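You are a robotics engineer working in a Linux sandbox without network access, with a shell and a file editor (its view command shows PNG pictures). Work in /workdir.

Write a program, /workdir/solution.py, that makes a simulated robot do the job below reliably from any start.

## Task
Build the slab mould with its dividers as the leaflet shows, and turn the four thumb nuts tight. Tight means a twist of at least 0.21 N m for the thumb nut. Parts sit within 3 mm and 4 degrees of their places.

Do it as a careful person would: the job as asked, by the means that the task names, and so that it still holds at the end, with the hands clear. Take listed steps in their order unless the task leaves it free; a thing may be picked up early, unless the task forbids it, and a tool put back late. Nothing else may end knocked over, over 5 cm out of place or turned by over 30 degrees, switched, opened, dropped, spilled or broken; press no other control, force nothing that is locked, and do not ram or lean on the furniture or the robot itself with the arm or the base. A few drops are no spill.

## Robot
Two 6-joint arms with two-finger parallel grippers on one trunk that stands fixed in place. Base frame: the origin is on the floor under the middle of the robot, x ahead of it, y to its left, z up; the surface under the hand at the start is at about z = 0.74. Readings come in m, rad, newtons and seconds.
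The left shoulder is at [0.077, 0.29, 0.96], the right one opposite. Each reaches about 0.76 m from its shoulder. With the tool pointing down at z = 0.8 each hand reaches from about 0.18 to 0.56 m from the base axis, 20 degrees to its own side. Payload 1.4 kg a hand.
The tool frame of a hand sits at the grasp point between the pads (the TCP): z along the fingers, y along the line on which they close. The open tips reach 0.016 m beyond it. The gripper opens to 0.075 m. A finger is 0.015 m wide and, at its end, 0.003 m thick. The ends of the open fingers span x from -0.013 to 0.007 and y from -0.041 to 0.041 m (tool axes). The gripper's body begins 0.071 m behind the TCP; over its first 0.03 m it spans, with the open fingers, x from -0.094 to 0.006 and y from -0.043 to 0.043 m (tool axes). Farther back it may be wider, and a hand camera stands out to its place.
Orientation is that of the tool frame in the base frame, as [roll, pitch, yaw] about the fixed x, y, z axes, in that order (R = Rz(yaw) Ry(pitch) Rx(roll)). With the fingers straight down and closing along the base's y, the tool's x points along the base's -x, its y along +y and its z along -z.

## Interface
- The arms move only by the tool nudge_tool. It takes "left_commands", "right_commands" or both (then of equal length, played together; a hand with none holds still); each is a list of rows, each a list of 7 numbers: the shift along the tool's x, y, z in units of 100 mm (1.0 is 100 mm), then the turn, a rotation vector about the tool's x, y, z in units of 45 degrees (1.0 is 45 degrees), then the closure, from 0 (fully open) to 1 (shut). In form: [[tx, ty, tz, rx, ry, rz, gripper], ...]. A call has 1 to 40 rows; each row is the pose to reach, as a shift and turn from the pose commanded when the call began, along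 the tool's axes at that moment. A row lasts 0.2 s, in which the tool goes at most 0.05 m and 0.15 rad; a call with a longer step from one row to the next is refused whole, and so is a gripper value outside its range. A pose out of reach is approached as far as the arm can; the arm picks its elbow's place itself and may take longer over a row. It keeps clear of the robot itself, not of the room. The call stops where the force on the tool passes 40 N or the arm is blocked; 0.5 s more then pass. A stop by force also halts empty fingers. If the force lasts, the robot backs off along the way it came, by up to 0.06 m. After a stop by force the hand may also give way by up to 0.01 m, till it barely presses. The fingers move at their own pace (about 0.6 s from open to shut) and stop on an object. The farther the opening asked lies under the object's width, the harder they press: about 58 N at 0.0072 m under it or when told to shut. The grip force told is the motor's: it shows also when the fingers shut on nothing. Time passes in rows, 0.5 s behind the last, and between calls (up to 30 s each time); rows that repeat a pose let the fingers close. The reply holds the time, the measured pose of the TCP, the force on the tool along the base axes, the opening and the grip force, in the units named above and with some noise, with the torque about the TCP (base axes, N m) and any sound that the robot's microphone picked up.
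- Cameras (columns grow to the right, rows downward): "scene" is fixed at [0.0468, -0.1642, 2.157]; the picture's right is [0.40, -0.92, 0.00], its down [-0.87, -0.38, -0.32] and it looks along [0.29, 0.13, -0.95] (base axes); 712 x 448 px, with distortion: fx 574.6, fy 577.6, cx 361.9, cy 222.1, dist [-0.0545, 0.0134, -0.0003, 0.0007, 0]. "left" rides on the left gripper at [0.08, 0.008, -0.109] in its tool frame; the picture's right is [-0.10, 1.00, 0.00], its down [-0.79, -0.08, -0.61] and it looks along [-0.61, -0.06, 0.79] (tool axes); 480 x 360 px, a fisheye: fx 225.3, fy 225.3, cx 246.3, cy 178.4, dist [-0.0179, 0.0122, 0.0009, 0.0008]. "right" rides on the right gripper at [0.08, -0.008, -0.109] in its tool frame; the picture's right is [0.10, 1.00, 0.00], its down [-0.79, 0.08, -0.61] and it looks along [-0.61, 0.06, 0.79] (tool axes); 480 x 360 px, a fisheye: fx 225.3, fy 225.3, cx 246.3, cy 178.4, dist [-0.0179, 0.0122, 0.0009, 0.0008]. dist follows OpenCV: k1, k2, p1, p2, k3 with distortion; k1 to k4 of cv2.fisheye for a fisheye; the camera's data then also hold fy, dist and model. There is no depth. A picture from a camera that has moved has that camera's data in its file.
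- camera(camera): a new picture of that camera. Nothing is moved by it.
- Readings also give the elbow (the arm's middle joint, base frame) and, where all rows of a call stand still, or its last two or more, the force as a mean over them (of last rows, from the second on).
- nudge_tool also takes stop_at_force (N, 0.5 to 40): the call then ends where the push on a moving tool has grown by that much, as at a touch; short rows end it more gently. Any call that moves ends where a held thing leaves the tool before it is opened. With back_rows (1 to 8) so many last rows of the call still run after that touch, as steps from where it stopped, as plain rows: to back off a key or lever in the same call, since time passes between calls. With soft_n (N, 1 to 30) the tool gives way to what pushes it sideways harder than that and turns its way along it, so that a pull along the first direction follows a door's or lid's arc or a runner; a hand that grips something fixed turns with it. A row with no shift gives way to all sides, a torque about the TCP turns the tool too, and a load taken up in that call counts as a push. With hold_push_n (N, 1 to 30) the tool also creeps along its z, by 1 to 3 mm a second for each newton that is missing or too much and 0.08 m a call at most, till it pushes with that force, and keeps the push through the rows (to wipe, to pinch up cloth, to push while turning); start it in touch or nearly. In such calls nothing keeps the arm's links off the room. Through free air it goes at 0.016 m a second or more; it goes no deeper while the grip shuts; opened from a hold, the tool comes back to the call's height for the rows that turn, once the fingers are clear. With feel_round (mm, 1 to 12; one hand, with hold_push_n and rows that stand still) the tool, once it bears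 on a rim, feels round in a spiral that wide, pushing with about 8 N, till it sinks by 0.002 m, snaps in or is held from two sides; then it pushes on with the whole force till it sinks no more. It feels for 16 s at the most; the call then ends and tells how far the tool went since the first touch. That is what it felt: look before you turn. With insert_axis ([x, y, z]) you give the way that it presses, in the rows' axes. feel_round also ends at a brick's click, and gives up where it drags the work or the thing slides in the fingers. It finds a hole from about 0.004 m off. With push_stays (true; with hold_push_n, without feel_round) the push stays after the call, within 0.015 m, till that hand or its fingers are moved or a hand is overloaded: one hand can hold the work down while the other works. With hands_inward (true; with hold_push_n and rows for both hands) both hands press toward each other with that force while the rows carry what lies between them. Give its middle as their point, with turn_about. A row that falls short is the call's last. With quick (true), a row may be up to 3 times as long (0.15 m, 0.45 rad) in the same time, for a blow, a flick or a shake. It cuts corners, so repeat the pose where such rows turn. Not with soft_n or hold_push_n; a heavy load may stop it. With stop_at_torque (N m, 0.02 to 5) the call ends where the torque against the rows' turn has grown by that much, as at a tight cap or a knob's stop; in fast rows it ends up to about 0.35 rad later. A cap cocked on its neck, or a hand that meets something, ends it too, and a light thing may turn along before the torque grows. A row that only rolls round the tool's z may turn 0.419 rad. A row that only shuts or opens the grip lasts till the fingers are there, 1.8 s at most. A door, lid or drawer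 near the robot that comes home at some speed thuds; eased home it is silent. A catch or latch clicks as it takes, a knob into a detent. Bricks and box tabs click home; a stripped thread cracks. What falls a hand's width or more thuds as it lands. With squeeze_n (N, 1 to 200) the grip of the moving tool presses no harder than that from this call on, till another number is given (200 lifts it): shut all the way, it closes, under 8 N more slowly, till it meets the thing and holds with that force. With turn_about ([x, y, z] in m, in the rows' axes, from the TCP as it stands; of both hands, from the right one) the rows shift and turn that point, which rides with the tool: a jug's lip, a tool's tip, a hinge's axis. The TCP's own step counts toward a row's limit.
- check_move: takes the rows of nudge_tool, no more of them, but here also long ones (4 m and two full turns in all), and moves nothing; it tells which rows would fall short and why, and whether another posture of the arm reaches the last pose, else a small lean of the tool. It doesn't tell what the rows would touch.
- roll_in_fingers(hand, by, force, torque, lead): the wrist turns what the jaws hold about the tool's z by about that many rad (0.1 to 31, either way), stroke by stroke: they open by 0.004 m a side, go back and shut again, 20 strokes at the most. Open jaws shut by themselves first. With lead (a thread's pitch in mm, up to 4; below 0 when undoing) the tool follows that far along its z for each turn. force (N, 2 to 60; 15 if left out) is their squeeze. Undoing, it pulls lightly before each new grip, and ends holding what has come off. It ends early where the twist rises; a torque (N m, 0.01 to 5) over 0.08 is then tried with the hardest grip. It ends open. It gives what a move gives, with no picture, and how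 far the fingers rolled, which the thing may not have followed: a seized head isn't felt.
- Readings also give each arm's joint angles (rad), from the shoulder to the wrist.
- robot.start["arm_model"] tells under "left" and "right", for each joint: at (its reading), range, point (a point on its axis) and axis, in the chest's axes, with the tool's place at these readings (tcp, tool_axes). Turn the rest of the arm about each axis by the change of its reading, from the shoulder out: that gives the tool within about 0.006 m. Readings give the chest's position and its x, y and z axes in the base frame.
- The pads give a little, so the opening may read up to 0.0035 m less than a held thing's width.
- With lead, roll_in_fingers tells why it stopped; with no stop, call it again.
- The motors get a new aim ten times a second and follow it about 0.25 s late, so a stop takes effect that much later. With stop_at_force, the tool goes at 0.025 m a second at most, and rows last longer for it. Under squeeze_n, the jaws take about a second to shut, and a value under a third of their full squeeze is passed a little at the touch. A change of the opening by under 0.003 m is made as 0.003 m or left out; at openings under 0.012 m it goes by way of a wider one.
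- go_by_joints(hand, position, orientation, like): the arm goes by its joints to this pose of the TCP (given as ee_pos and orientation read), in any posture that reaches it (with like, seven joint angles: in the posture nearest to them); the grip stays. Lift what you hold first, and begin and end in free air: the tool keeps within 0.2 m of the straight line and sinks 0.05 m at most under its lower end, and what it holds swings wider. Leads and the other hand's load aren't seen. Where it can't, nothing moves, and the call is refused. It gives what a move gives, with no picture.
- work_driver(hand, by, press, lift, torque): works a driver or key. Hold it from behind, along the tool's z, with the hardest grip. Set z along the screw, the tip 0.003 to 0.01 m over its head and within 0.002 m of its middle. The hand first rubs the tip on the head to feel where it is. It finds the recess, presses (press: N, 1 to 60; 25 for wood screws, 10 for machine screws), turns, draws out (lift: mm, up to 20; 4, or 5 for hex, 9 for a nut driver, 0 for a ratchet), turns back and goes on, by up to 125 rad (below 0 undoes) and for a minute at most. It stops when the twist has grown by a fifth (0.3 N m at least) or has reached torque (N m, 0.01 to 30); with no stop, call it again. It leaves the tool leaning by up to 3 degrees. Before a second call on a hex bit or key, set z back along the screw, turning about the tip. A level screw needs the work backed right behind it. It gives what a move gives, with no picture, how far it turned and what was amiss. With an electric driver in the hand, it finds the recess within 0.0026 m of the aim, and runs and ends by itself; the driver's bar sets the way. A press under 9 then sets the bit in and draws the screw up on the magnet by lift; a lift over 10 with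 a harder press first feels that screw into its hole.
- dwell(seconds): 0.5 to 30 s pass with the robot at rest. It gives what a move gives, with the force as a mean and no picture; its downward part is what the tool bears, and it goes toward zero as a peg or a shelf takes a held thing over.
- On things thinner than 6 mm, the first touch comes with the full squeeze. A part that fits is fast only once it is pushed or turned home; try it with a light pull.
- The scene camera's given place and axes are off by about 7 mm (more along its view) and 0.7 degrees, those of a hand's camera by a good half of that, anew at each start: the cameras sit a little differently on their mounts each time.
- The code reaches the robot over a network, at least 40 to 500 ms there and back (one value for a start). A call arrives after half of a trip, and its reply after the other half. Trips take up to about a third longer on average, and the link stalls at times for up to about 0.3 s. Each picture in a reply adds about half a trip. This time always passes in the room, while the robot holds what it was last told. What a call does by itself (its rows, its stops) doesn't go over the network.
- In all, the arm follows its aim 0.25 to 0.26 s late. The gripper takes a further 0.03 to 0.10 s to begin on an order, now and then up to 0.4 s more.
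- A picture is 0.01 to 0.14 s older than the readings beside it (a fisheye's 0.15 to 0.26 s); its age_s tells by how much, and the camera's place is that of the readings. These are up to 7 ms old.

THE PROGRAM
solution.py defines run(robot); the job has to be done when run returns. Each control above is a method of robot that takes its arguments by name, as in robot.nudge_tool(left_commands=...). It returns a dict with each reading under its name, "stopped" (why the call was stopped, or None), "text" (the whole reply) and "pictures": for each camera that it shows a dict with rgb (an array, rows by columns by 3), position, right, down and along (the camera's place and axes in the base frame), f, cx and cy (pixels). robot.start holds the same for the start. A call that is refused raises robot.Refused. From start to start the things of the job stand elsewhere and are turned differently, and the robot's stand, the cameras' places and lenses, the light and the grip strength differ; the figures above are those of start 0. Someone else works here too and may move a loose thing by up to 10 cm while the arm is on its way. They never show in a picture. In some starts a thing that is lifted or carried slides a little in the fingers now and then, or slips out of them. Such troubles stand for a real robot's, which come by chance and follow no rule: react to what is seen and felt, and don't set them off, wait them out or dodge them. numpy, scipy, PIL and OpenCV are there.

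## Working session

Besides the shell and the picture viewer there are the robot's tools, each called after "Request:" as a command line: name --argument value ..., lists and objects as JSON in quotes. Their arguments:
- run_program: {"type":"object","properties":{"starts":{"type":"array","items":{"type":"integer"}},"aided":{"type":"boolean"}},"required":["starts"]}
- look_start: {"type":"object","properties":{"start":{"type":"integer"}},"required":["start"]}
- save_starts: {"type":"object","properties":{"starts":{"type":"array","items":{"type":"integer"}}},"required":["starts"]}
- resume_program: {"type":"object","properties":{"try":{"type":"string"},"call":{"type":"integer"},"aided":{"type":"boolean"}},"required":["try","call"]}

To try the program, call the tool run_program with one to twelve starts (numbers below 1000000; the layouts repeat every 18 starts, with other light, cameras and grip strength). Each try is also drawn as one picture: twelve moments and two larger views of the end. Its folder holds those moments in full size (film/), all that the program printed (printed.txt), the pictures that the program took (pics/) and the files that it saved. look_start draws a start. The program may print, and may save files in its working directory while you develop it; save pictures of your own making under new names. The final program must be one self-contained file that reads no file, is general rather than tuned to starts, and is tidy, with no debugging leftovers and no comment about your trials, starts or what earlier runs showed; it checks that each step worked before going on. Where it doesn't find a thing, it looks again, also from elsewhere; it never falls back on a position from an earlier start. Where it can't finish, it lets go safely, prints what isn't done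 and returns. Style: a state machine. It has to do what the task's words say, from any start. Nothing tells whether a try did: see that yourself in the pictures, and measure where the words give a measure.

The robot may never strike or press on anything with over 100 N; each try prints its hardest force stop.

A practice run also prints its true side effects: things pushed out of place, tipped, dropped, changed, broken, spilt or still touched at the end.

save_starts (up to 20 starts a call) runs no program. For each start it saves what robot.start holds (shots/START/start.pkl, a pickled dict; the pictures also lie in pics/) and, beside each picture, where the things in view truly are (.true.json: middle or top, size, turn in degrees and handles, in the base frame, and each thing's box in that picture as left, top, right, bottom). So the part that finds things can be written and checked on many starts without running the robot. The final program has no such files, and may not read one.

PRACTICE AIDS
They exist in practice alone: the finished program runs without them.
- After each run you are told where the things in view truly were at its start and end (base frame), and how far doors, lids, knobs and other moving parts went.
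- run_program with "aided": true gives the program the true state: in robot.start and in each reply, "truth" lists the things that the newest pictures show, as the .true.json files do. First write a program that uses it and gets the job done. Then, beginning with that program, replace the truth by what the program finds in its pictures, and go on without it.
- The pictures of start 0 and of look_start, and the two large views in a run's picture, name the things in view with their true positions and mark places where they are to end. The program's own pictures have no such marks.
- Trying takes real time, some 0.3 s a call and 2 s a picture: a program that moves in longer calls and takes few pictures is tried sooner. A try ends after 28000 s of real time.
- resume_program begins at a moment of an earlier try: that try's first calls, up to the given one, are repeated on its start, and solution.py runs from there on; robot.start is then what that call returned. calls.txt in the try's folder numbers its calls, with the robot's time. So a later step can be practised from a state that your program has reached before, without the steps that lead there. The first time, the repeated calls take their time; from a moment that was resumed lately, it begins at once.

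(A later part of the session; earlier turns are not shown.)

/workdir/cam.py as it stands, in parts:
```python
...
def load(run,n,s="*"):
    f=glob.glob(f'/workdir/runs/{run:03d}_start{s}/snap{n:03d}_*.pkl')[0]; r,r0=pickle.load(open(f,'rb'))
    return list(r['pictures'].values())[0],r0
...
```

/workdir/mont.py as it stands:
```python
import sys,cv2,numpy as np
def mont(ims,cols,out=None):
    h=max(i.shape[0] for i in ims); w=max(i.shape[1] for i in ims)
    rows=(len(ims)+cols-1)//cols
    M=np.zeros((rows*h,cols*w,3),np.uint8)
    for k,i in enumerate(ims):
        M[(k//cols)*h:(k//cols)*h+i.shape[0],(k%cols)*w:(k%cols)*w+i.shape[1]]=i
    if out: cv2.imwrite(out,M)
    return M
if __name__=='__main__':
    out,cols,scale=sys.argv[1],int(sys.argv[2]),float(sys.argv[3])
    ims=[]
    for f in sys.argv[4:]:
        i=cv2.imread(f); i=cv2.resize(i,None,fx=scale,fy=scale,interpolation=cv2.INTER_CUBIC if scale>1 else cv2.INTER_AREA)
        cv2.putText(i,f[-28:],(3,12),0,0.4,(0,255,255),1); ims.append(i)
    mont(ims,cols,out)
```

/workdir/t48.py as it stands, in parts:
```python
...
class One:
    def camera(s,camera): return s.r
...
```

View /workdir/v/a.png

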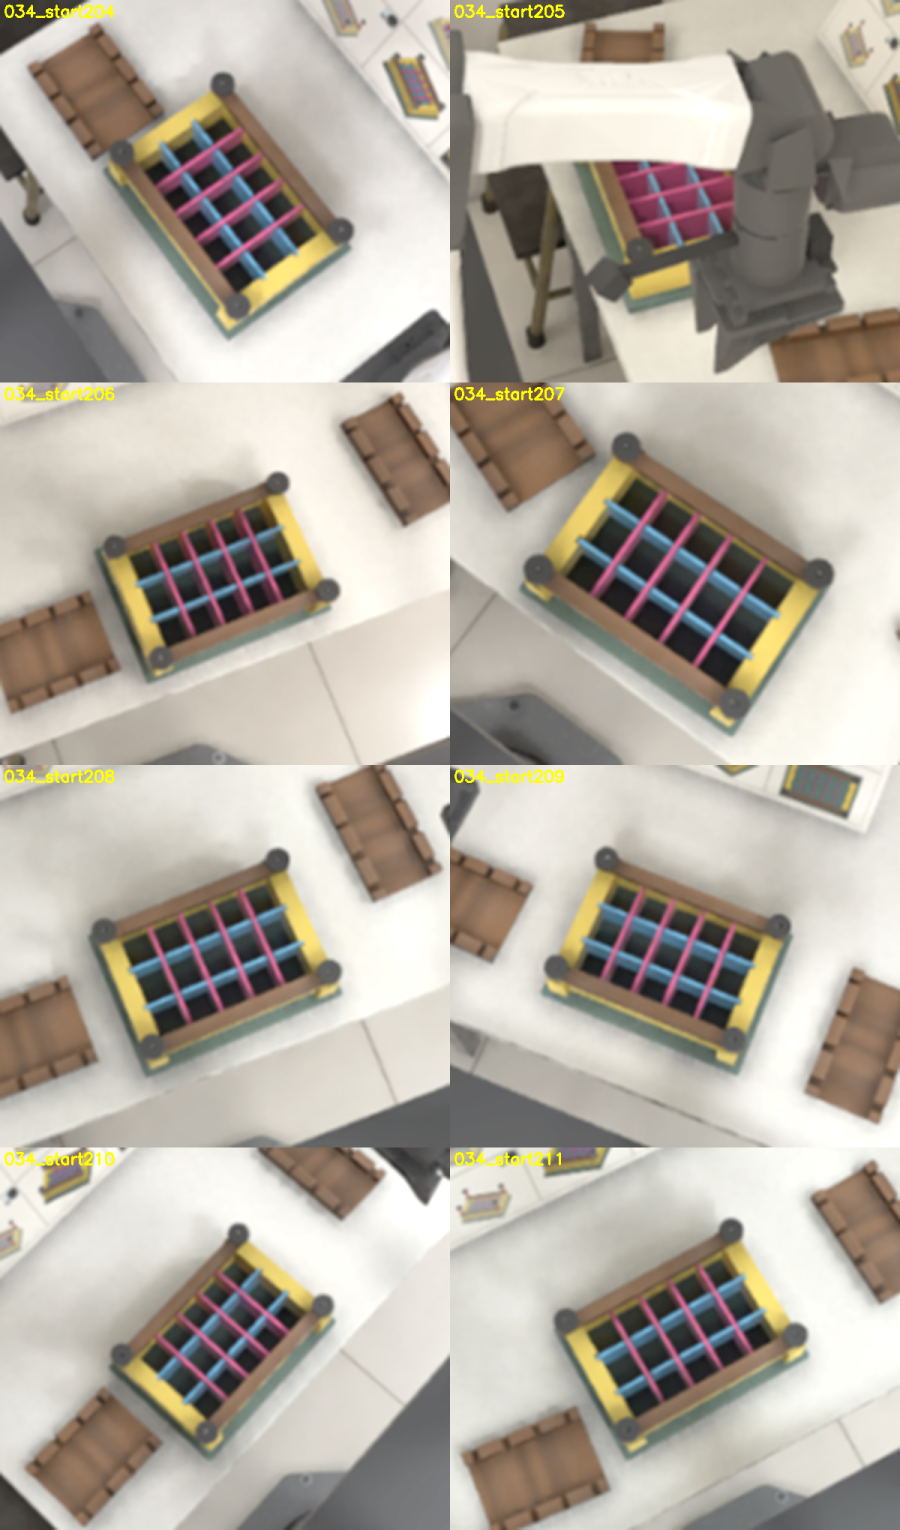

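View /workdir/runs/034_start209/film.png

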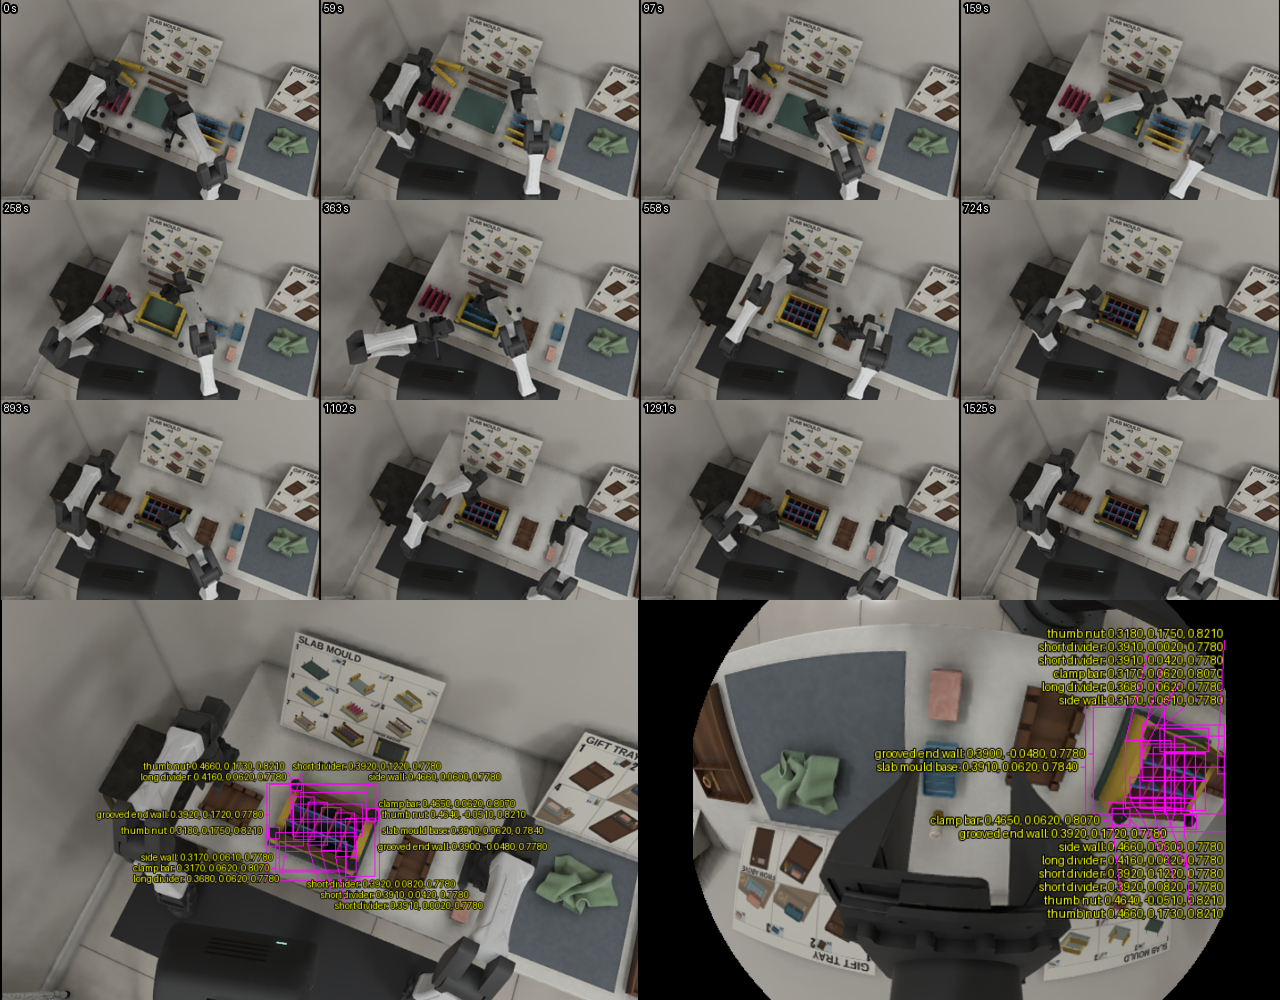

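```bash
cd /workdir; ls runs/034_start205/film; tail -3 runs/034_start205/calls.txt; awk '{print $1,$2,$4}' runs/034_start209/calls.txt | awk '{printf "%s%s ", ($1%10==0? "\n"$1"@"$2":":""), ($3=="camera"?"C":"n")}' | head -120 | paste - - - - ; ls runs/034_start209/pics/*.png | sed 's/.*\///; s/.png//' | tr '\n' ' '
```

```text
00_0s.png
01_61s.png
02_100s.png
03_172s.png
04_276s.png
05_378s.png
06_579s.png
07_719s.png
08_891s.png
09_1104s.png
10_1294s.png
11_1562s.png
828 1557.3 s nudge_tool
829 1560.6 s nudge_tool
830 1561.8 s nudge_tool
n C n C n C n C n 	10@14.5:C n C C n C n C n n 	20@47.1:n C n C n n n n n C 	30@62.1:n C n C n n C n C n 
40@74.6:n n n n n n n n C C 	50@91.6:n C n C n n n n C n 	60@110.4:n C C n n C C n n n 	70@118.4:n n n n n C C n C n 
80@133.5:C n n n n C n n n C 	90@157.6:C n n C C n n n n n 	100@169.6:n n n C C n n C n C 	110@188.5:n n n n n C n n C C 
120@204.9:n n C C n n n n n n 	130@213.6:n n C C n n n n n C 	140@223.4:C n C n C n n n C n 	150@242.4:n C C n n C C n n n 
160@250.8:n n n n C C n n C C 	170@261.1:n n n n n n C C n n 	180@273.4:n C C n C C n n n n 	190@282.4:n n n n C C n n n n 
200@293.9:n C C n C n C n n n 	210@305.5:C n n C C n C C n n 	220@318.5:n n n n n n C C n n 	230@329.4:n n n C C n C n C n 
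240@341.4:n n C n C C n n C C 	250@352.3:n n n n n n n C C n 	260@363.3:n n n n C C n C n C 	270@377.0:n n n C n n n C C n 
280@398.0:n C C n n n n n n n 	290@408.4:n C C n n n n n C C 	300@420.7:n C n C n n n C n n 	310@441.2:n C C n n C C n n n 
320@449.5:n n n n n C C n n C 	330@459.2:C n n n n n C C n C 	340@472.5:n C n n n C n n C C 	350@488.3:n n C C n n n n n n 
360@497.7:n n C C n n n n n C 	370@508.4:C n C n C n n n n C 	380@525.4:n n C C n n C C n n 	390@537.0:n n n n n n C C n n 
400@548.4:n n n C C n C n C n 	410@561.8:n n C n n C C n n C 	420@578.1:C n n n n n n n n n 	430@589.4:C C n C n C n n n n 
440@605.3:C n n C n C n C n C 	450@628.4:n n n C n n C C n n 	460@642.1:C C n n n n n n n n 	470@653.9:n C C n C n C n n n 
480@673.4:n C n n C n n C n n 	490@691.3:n n n n C C n n C n 	500@707.2:C n n n n n n n n n 	510@735.4:n n n n n n n n n n 
520@765.5:n n n n n n n n n n 	530@796.2:n n n n n n n n n n 	540@822.1:n n n n n n n n n n 	550@836.8:n n n n n n n n n n 
560@850.9:n n n n C n C n n n 	570@867.0:n n C n C n n C n n 	580@879.4:n n n C C n n n C n 	590@895.5:C n n n n n n n n n 
600@923.1:n n n n n n n n n n 	610@955.2:n n n n n n n n n n 	620@985.1:n n n n n n n n n n 	630@1014.8:n n n n n n n n n n 
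640@1030.2:n n n n n n n n n n 	650@1044.5:n n n n n n n C n C 	660@1064.5:n n n C n C n n C n 	670@1079.6:n n n n C C n n C n 
680@1092.4:C n n n n n n n n n 	690@1124.5:n n n n n n n n n n 	700@1158.9:n n n n n n n n n n 	710@1194.2:n n n n n n n n n n 
720@1225.9:n n n n n n n n n n 	730@1242.6:n n n n n n n n n n 	740@1256.3:n n n n C n C n n n 	750@1276.7:n n n C n C n n n n 
760@1298.8:n n C n C n n n n n 	770@1322.2:n C n C n n n n n n 	780@1341.4:C n C n n n n n C n 	790@1358.1:C n n C n n n n n C 
800@1367.4:C n n C n C n n n n 	810@1393.2:n n n n n n n n n n 	820@1420.8:n n n n n n n n n n 	830@1447.4:n n n n n n n n n n 
840@1476.1:n n n n n n n n n n 	850@1496.1:n n n n n n n n n n 	860@1510.5:n n n n n n n n n n 	
000_left 000_right 000_scene 002_left 005_left 007_left 010_right 012_right 015_right 016_scene 019_right 021_right 026_right 028_right 036_right 038_left 041_left 045_right 047_right 059_left 060_right 063_left 065_left 071_left 076_left 077_right 080_left 081_right 092_left 093_right 096_left 098_left 104_left 109_left 110_right 114_left 115_right 125_left 126_right 130_right 132_right 138_right 142_right 143_left 146_right 147_left 157_right 158_left 165_left 166_right 168_right 170_right 175_right 178_right 179_left 183_right 184_left 192_right 193_left 197_right 198_left 205_right 206_left 211_right 212_left 214_right 215_left 224_right 225_left 232_left 233_right 235_right 237_right 241_right 245_right 246_left 248_right 249_left 258_right 259_left 266_left 267_right 269_right 271_right 276_right 278_right 279_left 282_right 283_left 291_right 292_left 299_left 300_right 302_left 304_left 308_left 313_left 314_right 317_left 318_right 328_left 329_right 335_left 336_right 338_left 340_left 345_left 349_left 350_right 353_left 354_right 364_left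 365_right 368_left 369_right 375_left 376_right 378_left 380_left 385_left 388_left 389_right 392_left 393_right 402_left 403_right 410_left 411_right 413_left 415_left 420_left 424_left 425_right 428_left 429_right 438_left 439_right 445_left 446_right 448_left 451_left 455_left 458_left 459_right 462_left 463_right 474_left 475_right 477_left 479_left 484_left 487_right 489_scene 491_left 493_left 497_left 500_left 501_right 504_left 505_right 516_left 517_right 519_left 521_left 526_left 529_left 533_left 540_left 541_right 544_left 546_left 614_right 616_right 622_right 624_right 627_right 633_left 634_right 639_right 641_right 711_left 713_left 717_left 719_left 722_left 728_left 729_right 732_left 734_left 801_left 803_left 810_left 812_left 820_left 822_left 829_left 831_left 838_left 840_left 846_left 848_left 852_left 858_left 859_right 862_right 864_right 
```

View /workdir/runs/034_start205/film.png

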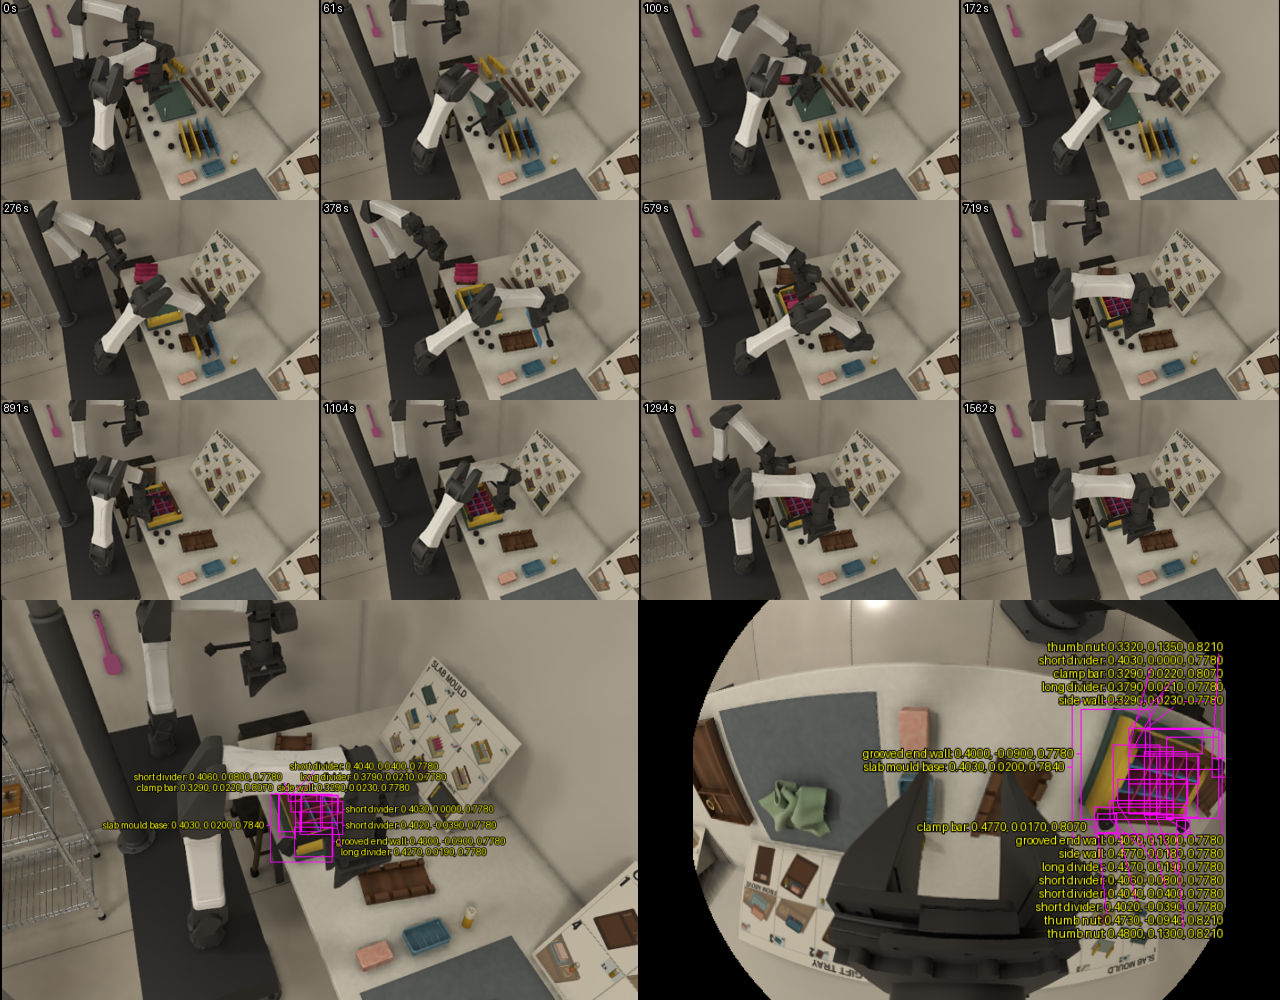

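```bash
cd /workdir; python3 - <<'E'
import cv2,json,numpy as np
from mont import mont
ims=[]
for n in '801 803 810 812 820 822 829 831 838 840 846 848'.split():
    im=cv2.imread(f'runs/034_start209/pics/{n}_left.png'); j=json.load(open(f'runs/034_start209/pics/{n}_left.json'))
    print(n,np.round(j['position'],3),np.round(j['along'],2))
    im=((im/255)**0.7*255).astype('u1'); cv2.putText(im,n,(5,22),0,0.7,(0,255,255),2); ims.append(im)
cv2.imwrite('v/a.png',mont(ims,3))
E
```

```text
801 [0.216 0.304 0.864] [ 0.4  -0.79 -0.47]
803 [0.22  0.305 0.848] [ 0.38 -0.8  -0.46]
810 [0.219 0.307 0.865] [ 0.38 -0.8  -0.47]
812 [0.22  0.305 0.849] [ 0.38 -0.8  -0.46]
820 [0.22  0.307 0.866] [ 0.38 -0.8  -0.47]
822 [0.223 0.306 0.851] [ 0.37 -0.8  -0.47]
829 [0.219 0.306 0.866] [ 0.37 -0.8  -0.47]
831 [0.221 0.307 0.849] [ 0.37 -0.8  -0.46]
838 [0.221 0.313 0.856] [ 0.38 -0.84 -0.39]
840 [0.219 0.312 0.839] [ 0.38 -0.84 -0.38]
846 [0.222 0.312 0.881] [ 0.39 -0.84 -0.39]
848 [0.387 0.036 0.924] [ 0.55 -0.76 -0.36]
```

View /workdir/v/a.png

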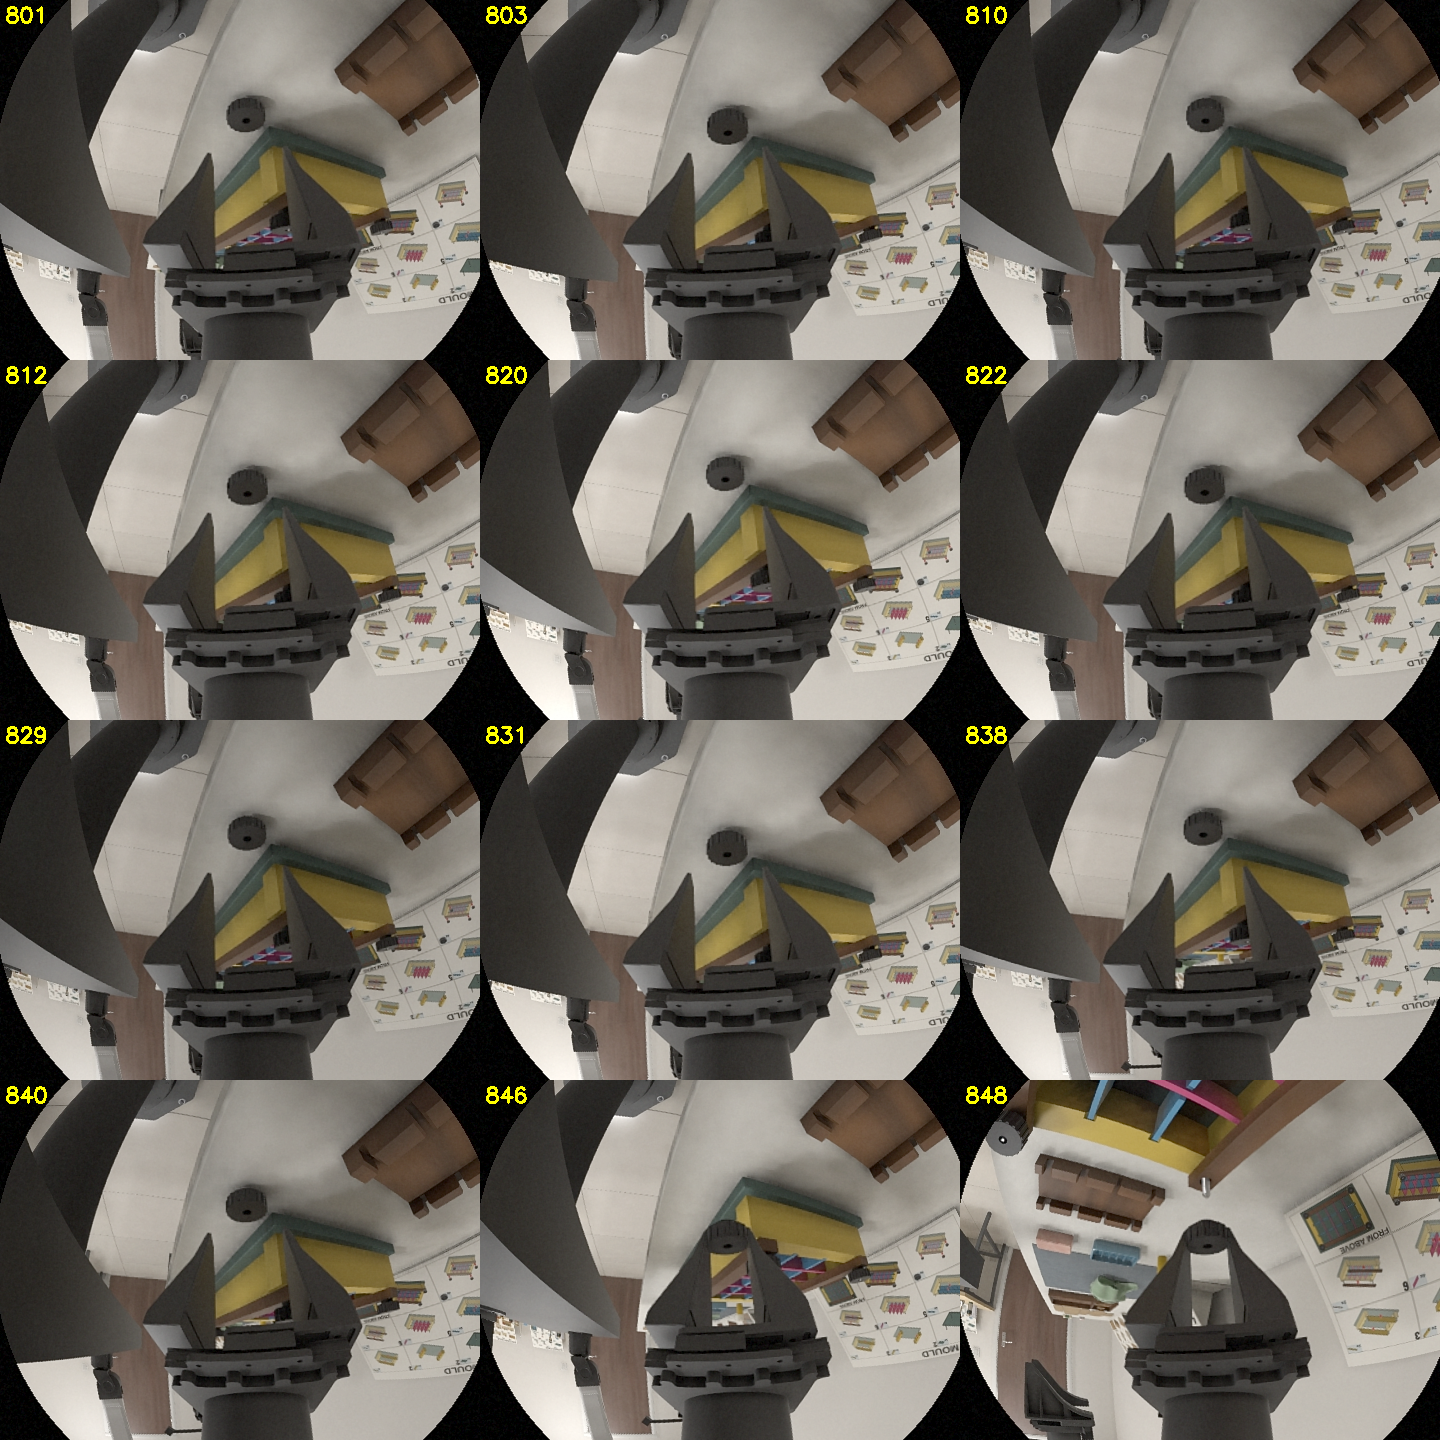

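```bash
cd /workdir; cp solution.py good_034.py; cmp good_034.py runs/034_start209/solution.py && echo same; sed -n 742,756p runs/034_start209/calls.txt; cat > solution.py <<'E'
def run(robot):
    print(robot.start["text"][:1800])
    for c in ("left", "scene", "right"):
        robot.camera(camera=c)
E
```

```text
same
742 1261.6 s nudge_tool
743 1266.0 s nudge_tool
744 1266.1 s camera
745 1268.1 s nudge_tool
746 1268.2 s camera
747 1270.7 s nudge_tool
748 1271.5 s nudge_tool
749 1272.6 s nudge_tool
750 1276.7 s nudge_tool
751 1280.1 s nudge_tool
752 1285.0 s nudge_tool
753 1285.1 s camera
754 1287.1 s nudge_tool
755 1287.3 s camera
756 1289.6 s nudge_tool
```

Request:
resume_program --try "runs/034_start209" --call 747 --aided true

```text
start 209: the program ran to its end; ended at 1271 s after 3 calls; force stops 0; side effects: sl nut2 is still touched; picture: runs/035_start209/film.png
truly, at the start (base frame, m): slab mould base middle [0.417, 0.088, 0.784], turned -92.0 degrees; grooved end wall middle [0.525, 0.35, 0.762], turned 69.0 degrees; side wall middle [0.32, -0.197, 0.768], turned -91.0 degrees; long divider middle [0.41, -0.2, 0.768], turned -91.0 degrees; clamp bar middle [0.556, 0.089, 0.746], turned -92.0 degrees; grooved end wall middle [0.601, 0.352, 0.762], turned 94.0 degrees; side wall middle [0.365, -0.198, 0.768], turned -91.0 degrees; long divider middle [0.455, -0.201, 0.768], turned -91.0 degrees; clamp bar middle [0.605, 0.11, 0.746], turned -92.0 degrees; short divider middle [0.375, 0.404, 0.768], turned -3.0 degrees; short divider middle [0.373, 0.364, 0.768], turned -3.0 degrees; short divider middle [0.37, 0.324, 0.768], turned -3.0 degrees; short divider middle [0.368, 0.284, 0.768], turned -3.0 degrees; thumb nut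 middle [0.27, 0.205, 0.748], turned -141.0 degrees; thumb nut middle [0.278, -0.096, 0.748], turned 39.0 degrees; thumb nut middle [0.268, 0.372, 0.748], turned 179.0 degrees
truly, at the end (base frame, m): slab mould base middle [0.39, 0.062, 0.784], turned -91.0 degrees; grooved end wall middle [0.392, 0.171, 0.778], turned -1.0 degrees; side wall middle [0.316, 0.062, 0.778], turned -91.0 degrees; long divider middle [0.367, 0.062, 0.778], turned -91.0 degrees; clamp bar middle [0.316, 0.062, 0.807], turned 89.0 degrees; grooved end wall middle [0.389, -0.048, 0.778], turned 179.0 degrees; side wall middle [0.465, 0.06, 0.778], turned -91.0 degrees; long divider middle [0.415, 0.062, 0.778], turned -91.0 degrees; clamp bar middle [0.464, 0.061, 0.807], turned -91.0 degrees; short divider middle [0.392, 0.122, 0.778], turned -1.0 degrees; short divider middle [0.391, 0.082, 0.778], turned -1.0 degrees; short divider middle [0.39, 0.042, 0.778], turned -1.0 degrees; short divider middle [0.39, 0.002, 0.778], turned -1.0 degrees; thumb nut middle [0.27, 0.205, 0.748], turned -141.0 degrees; thumb nut middle [0.466, 0.172, 0.821], turned 85.0 degrees; thumb nut middle [0.318, 0.175, 0.821], turned -33.0 degrees
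t: 1270.7
left_ee_pos: [0.2721, 0.204, 0.7651]
left_orientation: [3.101, 0.435, 2.056]
left_wrist_force: [-8.4, 7.6, 16.8]
left_ft_torque: [-0.84, -1.26, 0.12]
left_gripper_width: 0.0497
left_gripper_force: 0.0
left_joint angles: [0.361, 0.126, 0.0, 2.731, -0.077, 1.319, -0.668]
left_elbow: [0.1101, 0.2809, 1.2221]
right_ee_pos: [0.3198, -0.3309, 0.9848]
right_orientation: [3.107, -0.013, -3.06]
right_wrist_force: [0.3, -0.2, 0.1]
right_ft_torque: [-0.01, 0.0, -0.02]
right_gripper_width: 0.0557
right_gripper_force: 0.0
right_joint angles: [-0.108, 0.141, 0.0, 1.658, 1.361, 1.539, -0.19]
right_elbow: [0.117, -0.3061, 1.221]
left joints allow a turn about the tool's z of: [1.047, -0.349]
chest position: [-0.0004, 0.0002, 0.9599]
chest axes: [[1.0, 0.0, 0.0004], [0.0, 1.0, -0.0001], [-0.0004, 0.0001, 1.0]]
stopped in row 5 (left hand): the force on the tool changed by as much as was asked; the commanded pose now lies on the row's line, as far along as the tool got
```

```bash
cd /workdir; cp good_034.py solution.py; sed -n 1,270p src/g_plan.py
```

```text
# ---------------------------------------------------------------- choosing grasps, places and viewpoints

LIFT = 0.042
HAND_OVER_LIFT = 0.07
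LEEWAY = 0.05
# How high over its seat a part meets the rest of the mould, and how high it is brought in.
ENTRY = {END_WALL: 0.073, SIDE_WALL: 0.045, LONG_DIVIDER: 0.045, SHORT_DIVIDER: 0.045, BAR: 0.028, NUT: 0.016}
HOVER = {shape: 0.085 if shape is SIDE_WALL else height + 0.02 for shape, height in ENTRY.items()}
STEADY = (END_WALL, SIDE_WALL, BAR, NUT)
NUT_OPENING = 0.056
RACK_SHIFT, RACK_TURN = 0.042, 24.5 * DEG

# In the thing's frame: the tool as the open hand reaches for it and once the pads have squared it up, and the
# way from which the hand comes. The span is the thing's width between the pads.
Hold = collections.namedtuple("Hold", "awkward reach hold way span opening")
Grasp = collections.namedtuple("Grasp", Hold._fields + ("cost", "arm", "thing", "place"))


def cost_of(grasp):
    return grasp.cost if grasp else 40


def thickness(shape):
    return NUT_WIDTH if shape is NUT else shape.size[1]


def turns(shape):
    """The turns about the upright that leave a part the same."""
    return spin(Z, np.arange(0, 360, {NUT: 20, END_WALL: 360}.get(shape, 180)) * DEG)


def pinch(yaw, along, tips, tilt):
    """Tool poses that straddle a long thing, with the fingertips at a height."""
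    height = tips + 0.016 * np.cos(tilt) + 0.0055 * np.abs(np.sin(tilt))
    return planar(0, 0, height, yaw) @ slide(X, along - 0.006 * np.sin(tilt)) @ spin(Y, -tilt) @ DOWN


def awkwardness(along, tilt):
    return (along / 0.04) ** 2 + ((tilt - 5 * DEG) / (30 * DEG)) ** 2


@functools.cache
def upright_holds(shape):
    """Ways to take a thing from its top."""
    is_round = shape in (NUT, STUD)
    yaw, along, tilt, lean = grid(np.arange(0, 360, 20 if is_round else 180) * DEG,
                                  [0.0] if is_round else np.linspace(-1, 1, 21) * (shape.high[0] - 0.014),
                                  np.arange(-25, 51, 5) * DEG, np.arange(-40, 41, 8) * DEG if shape is END_WALL else [0.0])
    tips = {NUT: 4, BAR: 2.5, STUD: 66}.get(shape, 22) * MM
    hold, span = pinch(yaw, along, tips, tilt), np.full(len(yaw), thickness(shape))
    reach = slide(Z, tips + 0.011) @ spin(X, lean) @ slide(Z, -tips - 0.011) @ hold
    return Hold(awkwardness(along, tilt) + np.abs(lean) / (6 * DEG), reach, hold, np.tile(Z, (len(yaw), 1)), span,
                span + 0.022 + 0.025 * np.abs(np.sin(lean)))


def end_holds(shape):
    """Ways to take a thing from its top that leave room for the other hand."""
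    holds = upright_holds(shape)
    reach = apply(holds.hold, [-0.02, 0, -0.08])[:, 0]
    return holds._replace(awkward=holds.awkward / 4 + 3 - 30 * np.minimum(np.abs(reach), 0.1))


@functools.cache
def any_holds(shape):
    """Ways to take a part from any side."""
    if shape is NUT:
        yaw, tilt = grid(np.arange(0, 360, 15) * DEG, np.arange(0, 360, 15) * DEG)
        hold, span = planar(*NUT_HEAD, yaw) @ spin(Y, tilt) @ slide(Z, 0.0135) @ DOWN, np.full(len(yaw), thickness(NUT))
        return Hold(np.sin(tilt) ** 2, hold, hold, -hold[:, :3, 2], span, span + 0.022)
    alongs = np.array([0, -10, 10, -36, 36, -44, 44, -80, 80]) * MM
    quarter, yaw, along, tilt, depth = grid(np.arange(4), [0, np.pi], alongs[np.abs(alongs) < shape.high[0] - 0.014],
                                            np.arange(-20, 51, 10) * DEG, np.array([3.3, 7, 11, 20]) * MM)
    side, span = frame(shape.middle) @ spin(X, quarter * np.pi / 2), shape.size[1 + quarter % 2]
    hold = side @ pinch(yaw, along, shape.size[2 - quarter % 2] / 2 - depth, tilt)
    return Hold(awkwardness(along, tilt) + 4 - 200 * depth, hold, hold, side[:, :3, 2], span, span + 0.022)


@contextlib.contextmanager
def supposing(node, T):
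    before, node.T = node.T, T
    try:
        yield
    finally:
        node.T = before


class Planner(Finder):
    """Chooses how to hold things, where to put them and from where to look at them."""

    def __init__(self, robot):
        super().__init__(robot)
        self.restlessness, self.left_lying = 0.0, []

    def loose(self, shape):
        """The parts of a kind that are not on the base, the nearest first."""
        parts = [thing for thing in self.things if thing.shape is shape and thing.parent is not self.base]
        return sorted(parts, key=lambda thing: thing.world()[0, 3])

    def stands(self, thing):
        return thing.T[2, 3] < TABLE + 0.003 and tilt_of(thing.T) < 5 * DEG

    def ease(self, arm, poses, lift=LIFT, way=Z):
        """The leeway at tool poses and on the way to them."""
        return np.minimum(leeway(arm.posture(poses)), leeway(arm.posture(slide(way, lift) @ poses)))

    def elbow_room(self, arm, pose, openings, ignore, lift=LIFT, way=Z, astray=0.0):
        """The least room that the hand has as it comes to the pose and shuts, if it goes so far astray."""
        poses = slide(way, np.linspace(0, lift, 3)) @ pose
        if astray:
            poses = np.concatenate([slide(axis, astray) @ poses[:2] for axis in (X, -X, Y, -Y)])
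        return self.room(arm, arm.posture(poses), openings, ignore, laden=False, shy=False).min()

    def clearance(self, thing, poses, ignore=()):
        """How far the thing, with what it carries, would stand from all else at each of the poses."""
        family = self.family(thing)
        points = np.vstack([apply(inv(thing.world()) @ node.world(), node.shape.filling(0.015)) for node in family])
        others = [body for body in self.things + self.obstacles[1:] if body not in family and body not in ignore]
        return gaps(apply(poses, points), others).min(-1)

    # ------------------------------------------------------------ grasps

    def choose_grasp(self, thing, places, lift=LIFT, arms=None, extra=0.0, holds=upright_holds):
        """The handiest grasp that takes the thing to one of the places, or None; each place may cost extra."""
        holds, T = holds(thing.shape), thing.world()
        ways, options = holds.way @ T[:3, :3].T, []
        for arm in arms or self.arms:
            start = self.ease(arm, T @ holds.reach, LIFT, ways)
            some = np.flatnonzero((start > LEEWAY) & (ways[:, 2] > 0.4))
            some = some[np.argsort(holds.awkward[some])[:max(40000 // len(places), 200)]]
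            if len(some):
                ease = np.minimum(start[some], self.ease(arm, places[:, None] @ holds.hold[some], lift))
                cost = holds.awkward[some] + 4 * (1 - ways[some, 2]) + 0.25 / np.clip(ease, LEEWAY, 0.8) + np.reshape(extra, (-1, 1))
                cost += self.random.uniform(0, self.restlessness, len(some))
                cost[ease < LEEWAY] = np.inf
                options += [(cost[p, g], arm, some[g], p) for g in range(len(some))
                            for p in np.argsort(cost[:, g])[:8] if cost[p, g] < np.inf]
        ignore = [thing, self.base] if thing.shape is STUD else [thing]

        @functools.cache
        def can_take(arm, g, astray):
            return self.elbow_room(arm, T @ holds.reach[g], (holds.span[g], holds.opening[g]), ignore, LIFT, ways[g], astray) > 0

        @functools.cache
        def can_place(arm, g, p, astray):
            return self.elbow_room(arm, places[p] @ holds.hold[g], holds.span[g] + np.array([0, 0.013]), ignore, lift, Z, astray) > 0

        @functools.cache
        def hidden(arm, g):
            eye = (slide(ways[g], LIFT) @ T @ holds.reach[g] @ arm.camera.T)[:3, 3]
            return np.mean(first_hit(eye, apply(T, thing.shape.core), [body for body in self.things if body not in ignore])[0] < 1)

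        best = None
        for cost, arm, g, p in sorted(options, key=lambda option: option[0]):
            if best and cost > best.cost or can_take.cache_info().misses + can_place.cache_info().misses > (120 if best else 700):
                break
            if can_take(arm, g, 0) and can_place(arm, g, p, 0):
                cost += 2.5 * (not can_take(arm, g, 0.004)) + 1.5 * (not can_place(arm, g, p, 0.002))
                cost += 4 * ramp(hidden(arm, g), 0.2, 0.7)
                if not best or cost < best.cost:
                    best = Grasp(*(values[g] for values in holds), cost, arm, thing, places[p])
        return best

    def seat_poses(self, shape):
        return np.concatenate([self.base.world() @ seat @ turns(shape) for seat in self.empty_seats(shape)])

    def grasp_for_seat(self, thing):
        return self.choose_grasp(thing, self.seat_poses(thing.shape), HOVER[thing.shape])

    def pair_off(self, parts):
        """Shares the empty seats out among parts of one kind; returns a grasp for each, or None where there is none."""
        shape = parts[0].shape
        grasps = [[self.choose_grasp(part, seat @ turns(shape), HOVER[shape], extra=3 * norm((seat - part.world())[:3, 3]))
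                   for seat in self.base.world() @ self.empty_seats(shape)] for part in parts]
        pairs = linear_sum_assignment([[cost_of(grasp) ** 2 for grasp in row] for row in grasps])
        return [grasps[part][seat] for part, seat in zip(*pairs)]

    def choose_place(self, arm, places, lift=LIFT, favourite=None):
        """The handiest of the places for the part that the arm holds, or None."""
        tools = places @ inv(arm.held.T)
        ease, openings = self.ease(arm, tools, lift), (arm.span, arm.span + 0.008)
        liking = ease + (0 if favourite is None else norm((places - favourite)[:, :3, 3]) < 0.01)
        return next((places[i] for i in np.argsort(-liking)[:40]
                     if ease[i] > 0 and self.elbow_room(arm, tools[i], openings, [], lift) > -0.002), None)

    def spots(self, thing, margin):
        """Poses at which the thing could stand free on the table or, if it is an end wall, on the base's plate."""
        low, high = self.patch
        x, y, yaw = self.random.uniform((*low, -np.pi), (*high, np.pi), (8000, 3)).T
        poses = planar(x, y, TABLE, yaw)
        feet = apply(poses, thing.shape.filling(1))
        on_table = np.all((feet[..., :2] > low) & (feet[..., :2] < high), (1, 2))
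        on_plate = np.all(np.abs(apply(inv(self.base.world()), feet)[..., :2]) < BASE.high[:2], (1, 2)) & (thing.shape is END_WALL)
        poses[:, 2, 3] += on_plate * PLATE * MM
        poses, on_plate = poses[on_table], on_plate[on_table]
        return poses[self.clearance(thing, raised(poses, on_plate * 1.1 * margin)) > margin]

    def grasp_for_regrasp(self, thing):
        """A grasp that sets the thing down where it can be taken afresh for a seat."""
        holds, spots = upright_holds(thing.shape), self.spots(thing, 0.02)
        hold = holds.hold[holds.awkward < 0.5]
        seats = self.seat_poses(thing.shape)
        ease = np.max([np.minimum(self.ease(arm, spots[:, None] @ hold),
                                  self.ease(arm, seats[:, None] @ hold, HOVER[thing.shape]).max(0)).max(1) for arm in self.arms], 0)
        spots = spots[ease > 0.12][:100]
        while len(spots):
            grasp = self.choose_grasp(thing, spots, extra=2 * norm(spots[:, :3, 3] - thing.world()[:3, 3]))
            if grasp is None:
                break
            with supposing(thing, grasp.place):
                onward = self.grasp_for_seat(thing)
            if cost_of(onward) < 4:
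                return grasp
            spots = spots[norm(twist(inv(grasp.place) @ spots) * [20, 20, 20, 1, 1, 1]) > 0.7]
        return None

    def grasp_for_hand_over(self, thing):
        """A grasp that just lifts the thing, however it lies."""
        lifted = raised(thing.world(), 0.06)[None]
        options = [self.choose_grasp(thing, lifted, 0.01, holds=holds) for holds in (end_holds, any_holds)]
        return min(options, key=cost_of)

    def choose_hand_over(self, giver, seats):
        """A grasp by which the other hand takes the held part by its top, with the part's place in the air, or None."""
        part, taker, holds = giver.held, self.other(giver), upright_holds(giver.held.shape)
        some = np.flatnonzero((holds.awkward < 6) & (holds.opening == holds.opening.min()))
        hand = np.vstack([finger_points(side, holds.span[0], holds.opening.min()) for side in (-1, 1)]
                         + [points for _, points in LIMB_POINTS[:len(HAND)]])
        gap = gaps(apply(part.world() @ holds.hold[some], hand), giver.standing(giver.q)[:-1]).min(1)
        some, gap = some[gap > 0.004], gap[gap > 0.004]
        x, y, z, yaw, pitch, roll = self.random.uniform((0.28, -0.15, 0.9, -np.pi, -0.5, -2), (0.45, 0.15, 1.0, np.pi, 0.5, 2), (20000, 6)).T
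        places = planar(x, y, z, yaw) @ spin(Y, pitch) @ spin(X, roll)
        giving = self.ease(giver, places @ inv(part.T), 0.05, -(places @ inv(part.T))[:, :3, 2])
        places, giving = places[giving > 0.15][:400], giving[giving > 0.15][:400]
        if not len(some) or not len(places):
            return None
        ease = np.minimum(self.ease(taker, places[:, None] @ holds.hold[some], HAND_OVER_LIFT, places[:, None, :3, 2]), giving[:, None])
        onward = self.ease(taker, seats[:, None] @ holds.hold[some], HOVER[part.shape]).max(0)
        cost = holds.awkward[some] + 0.04 / np.minimum(gap, 0.025) + 0.6 / np.clip(ease, 0.01, 0.5) + 0.3 / np.clip(onward, 0.03, 0.3)
        for p, g in zip(*np.unravel_index(np.argsort(cost, None)[:150], cost.shape)):
            q = giver.posture(places[p] @ inv(part.T))
            way = taker.posture(places[p] @ slide(Z, np.array([0, HAND_OVER_LIFT])) @ holds.hold[some[g]])
            rooms = [self.room(arm, postures, [WIDEST], [part], shy=False).min() for arm, postures in ((giver, q), (taker, way))]
            apart = min(gaps(taker.cloud(way), giver.standing(q)[len(HAND):len(LIMBS)]).min(),
                        gaps(giver.cloud([q]), taker.standing(way[0])[len(HAND):len(LIMBS)]).min())
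            if ease[p, g] > 0.1 and min(rooms) > 0.02 and apart > 0.02:
                return Grasp(*(values[some[g]] for values in holds), cost[p, g], taker, part, places[p])
        return None

    # ------------------------------------------------------------ bringing things within reach

    def base_goal(self):
        """Where the base has to stand for both arms to reach all of the mould, or None if it stands well."""
        def strain(poses):
            studs = apply(poses, np.pad(STUDS, ((0, 0), (0, 1))) * MM)
            far = np.array([norm((studs - arm.root[:3, 3])[..., :2]) for arm in self.arms])
            return np.maximum(far.min(0).max(-1), 0.47) + 0.25 * np.maximum(far.max((0, -1)), 0.62)

        T = self.base.world()
        x, y, turn = grid(np.arange(-0.16, 0.001, 0.005), np.arange(-0.08, 0.081, 0.01), np.linspace(0, 1, 3))
        goals = planar(T[0, 3] + x, T[1, 3] + y, TABLE, yaw_of(T) - turn * wrap(yaw_of(T) - np.pi / 2, np.pi))
        goals = goals[apply(goals, BASE.filling(1))[..., 0].min(1) > self.patch[0][0] - 0.018]
        cost = strain(goals) + 0.1 * norm(goals[:, :3, 3] - T[:3, 3])
        for rack in self.things:
            if rack.shape in RACK_LOADS and self.load_ease(rack, rack.T[None])[0] < LEEWAY:
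                drawn = [Node(slide(X, -RACK_SHIFT) @ node.world(), shape=node.shape) for node in self.family(rack)]
                cost += np.maximum(0.016 - gaps(apply(goals, BASE.filling(0.015)), drawn).min(1), 0) * 2
        for i in np.argsort(cost):
            if cost[i] > strain(T) - 0.012:
                break
            if self.way_is_free(self.base, goals[i]):
```

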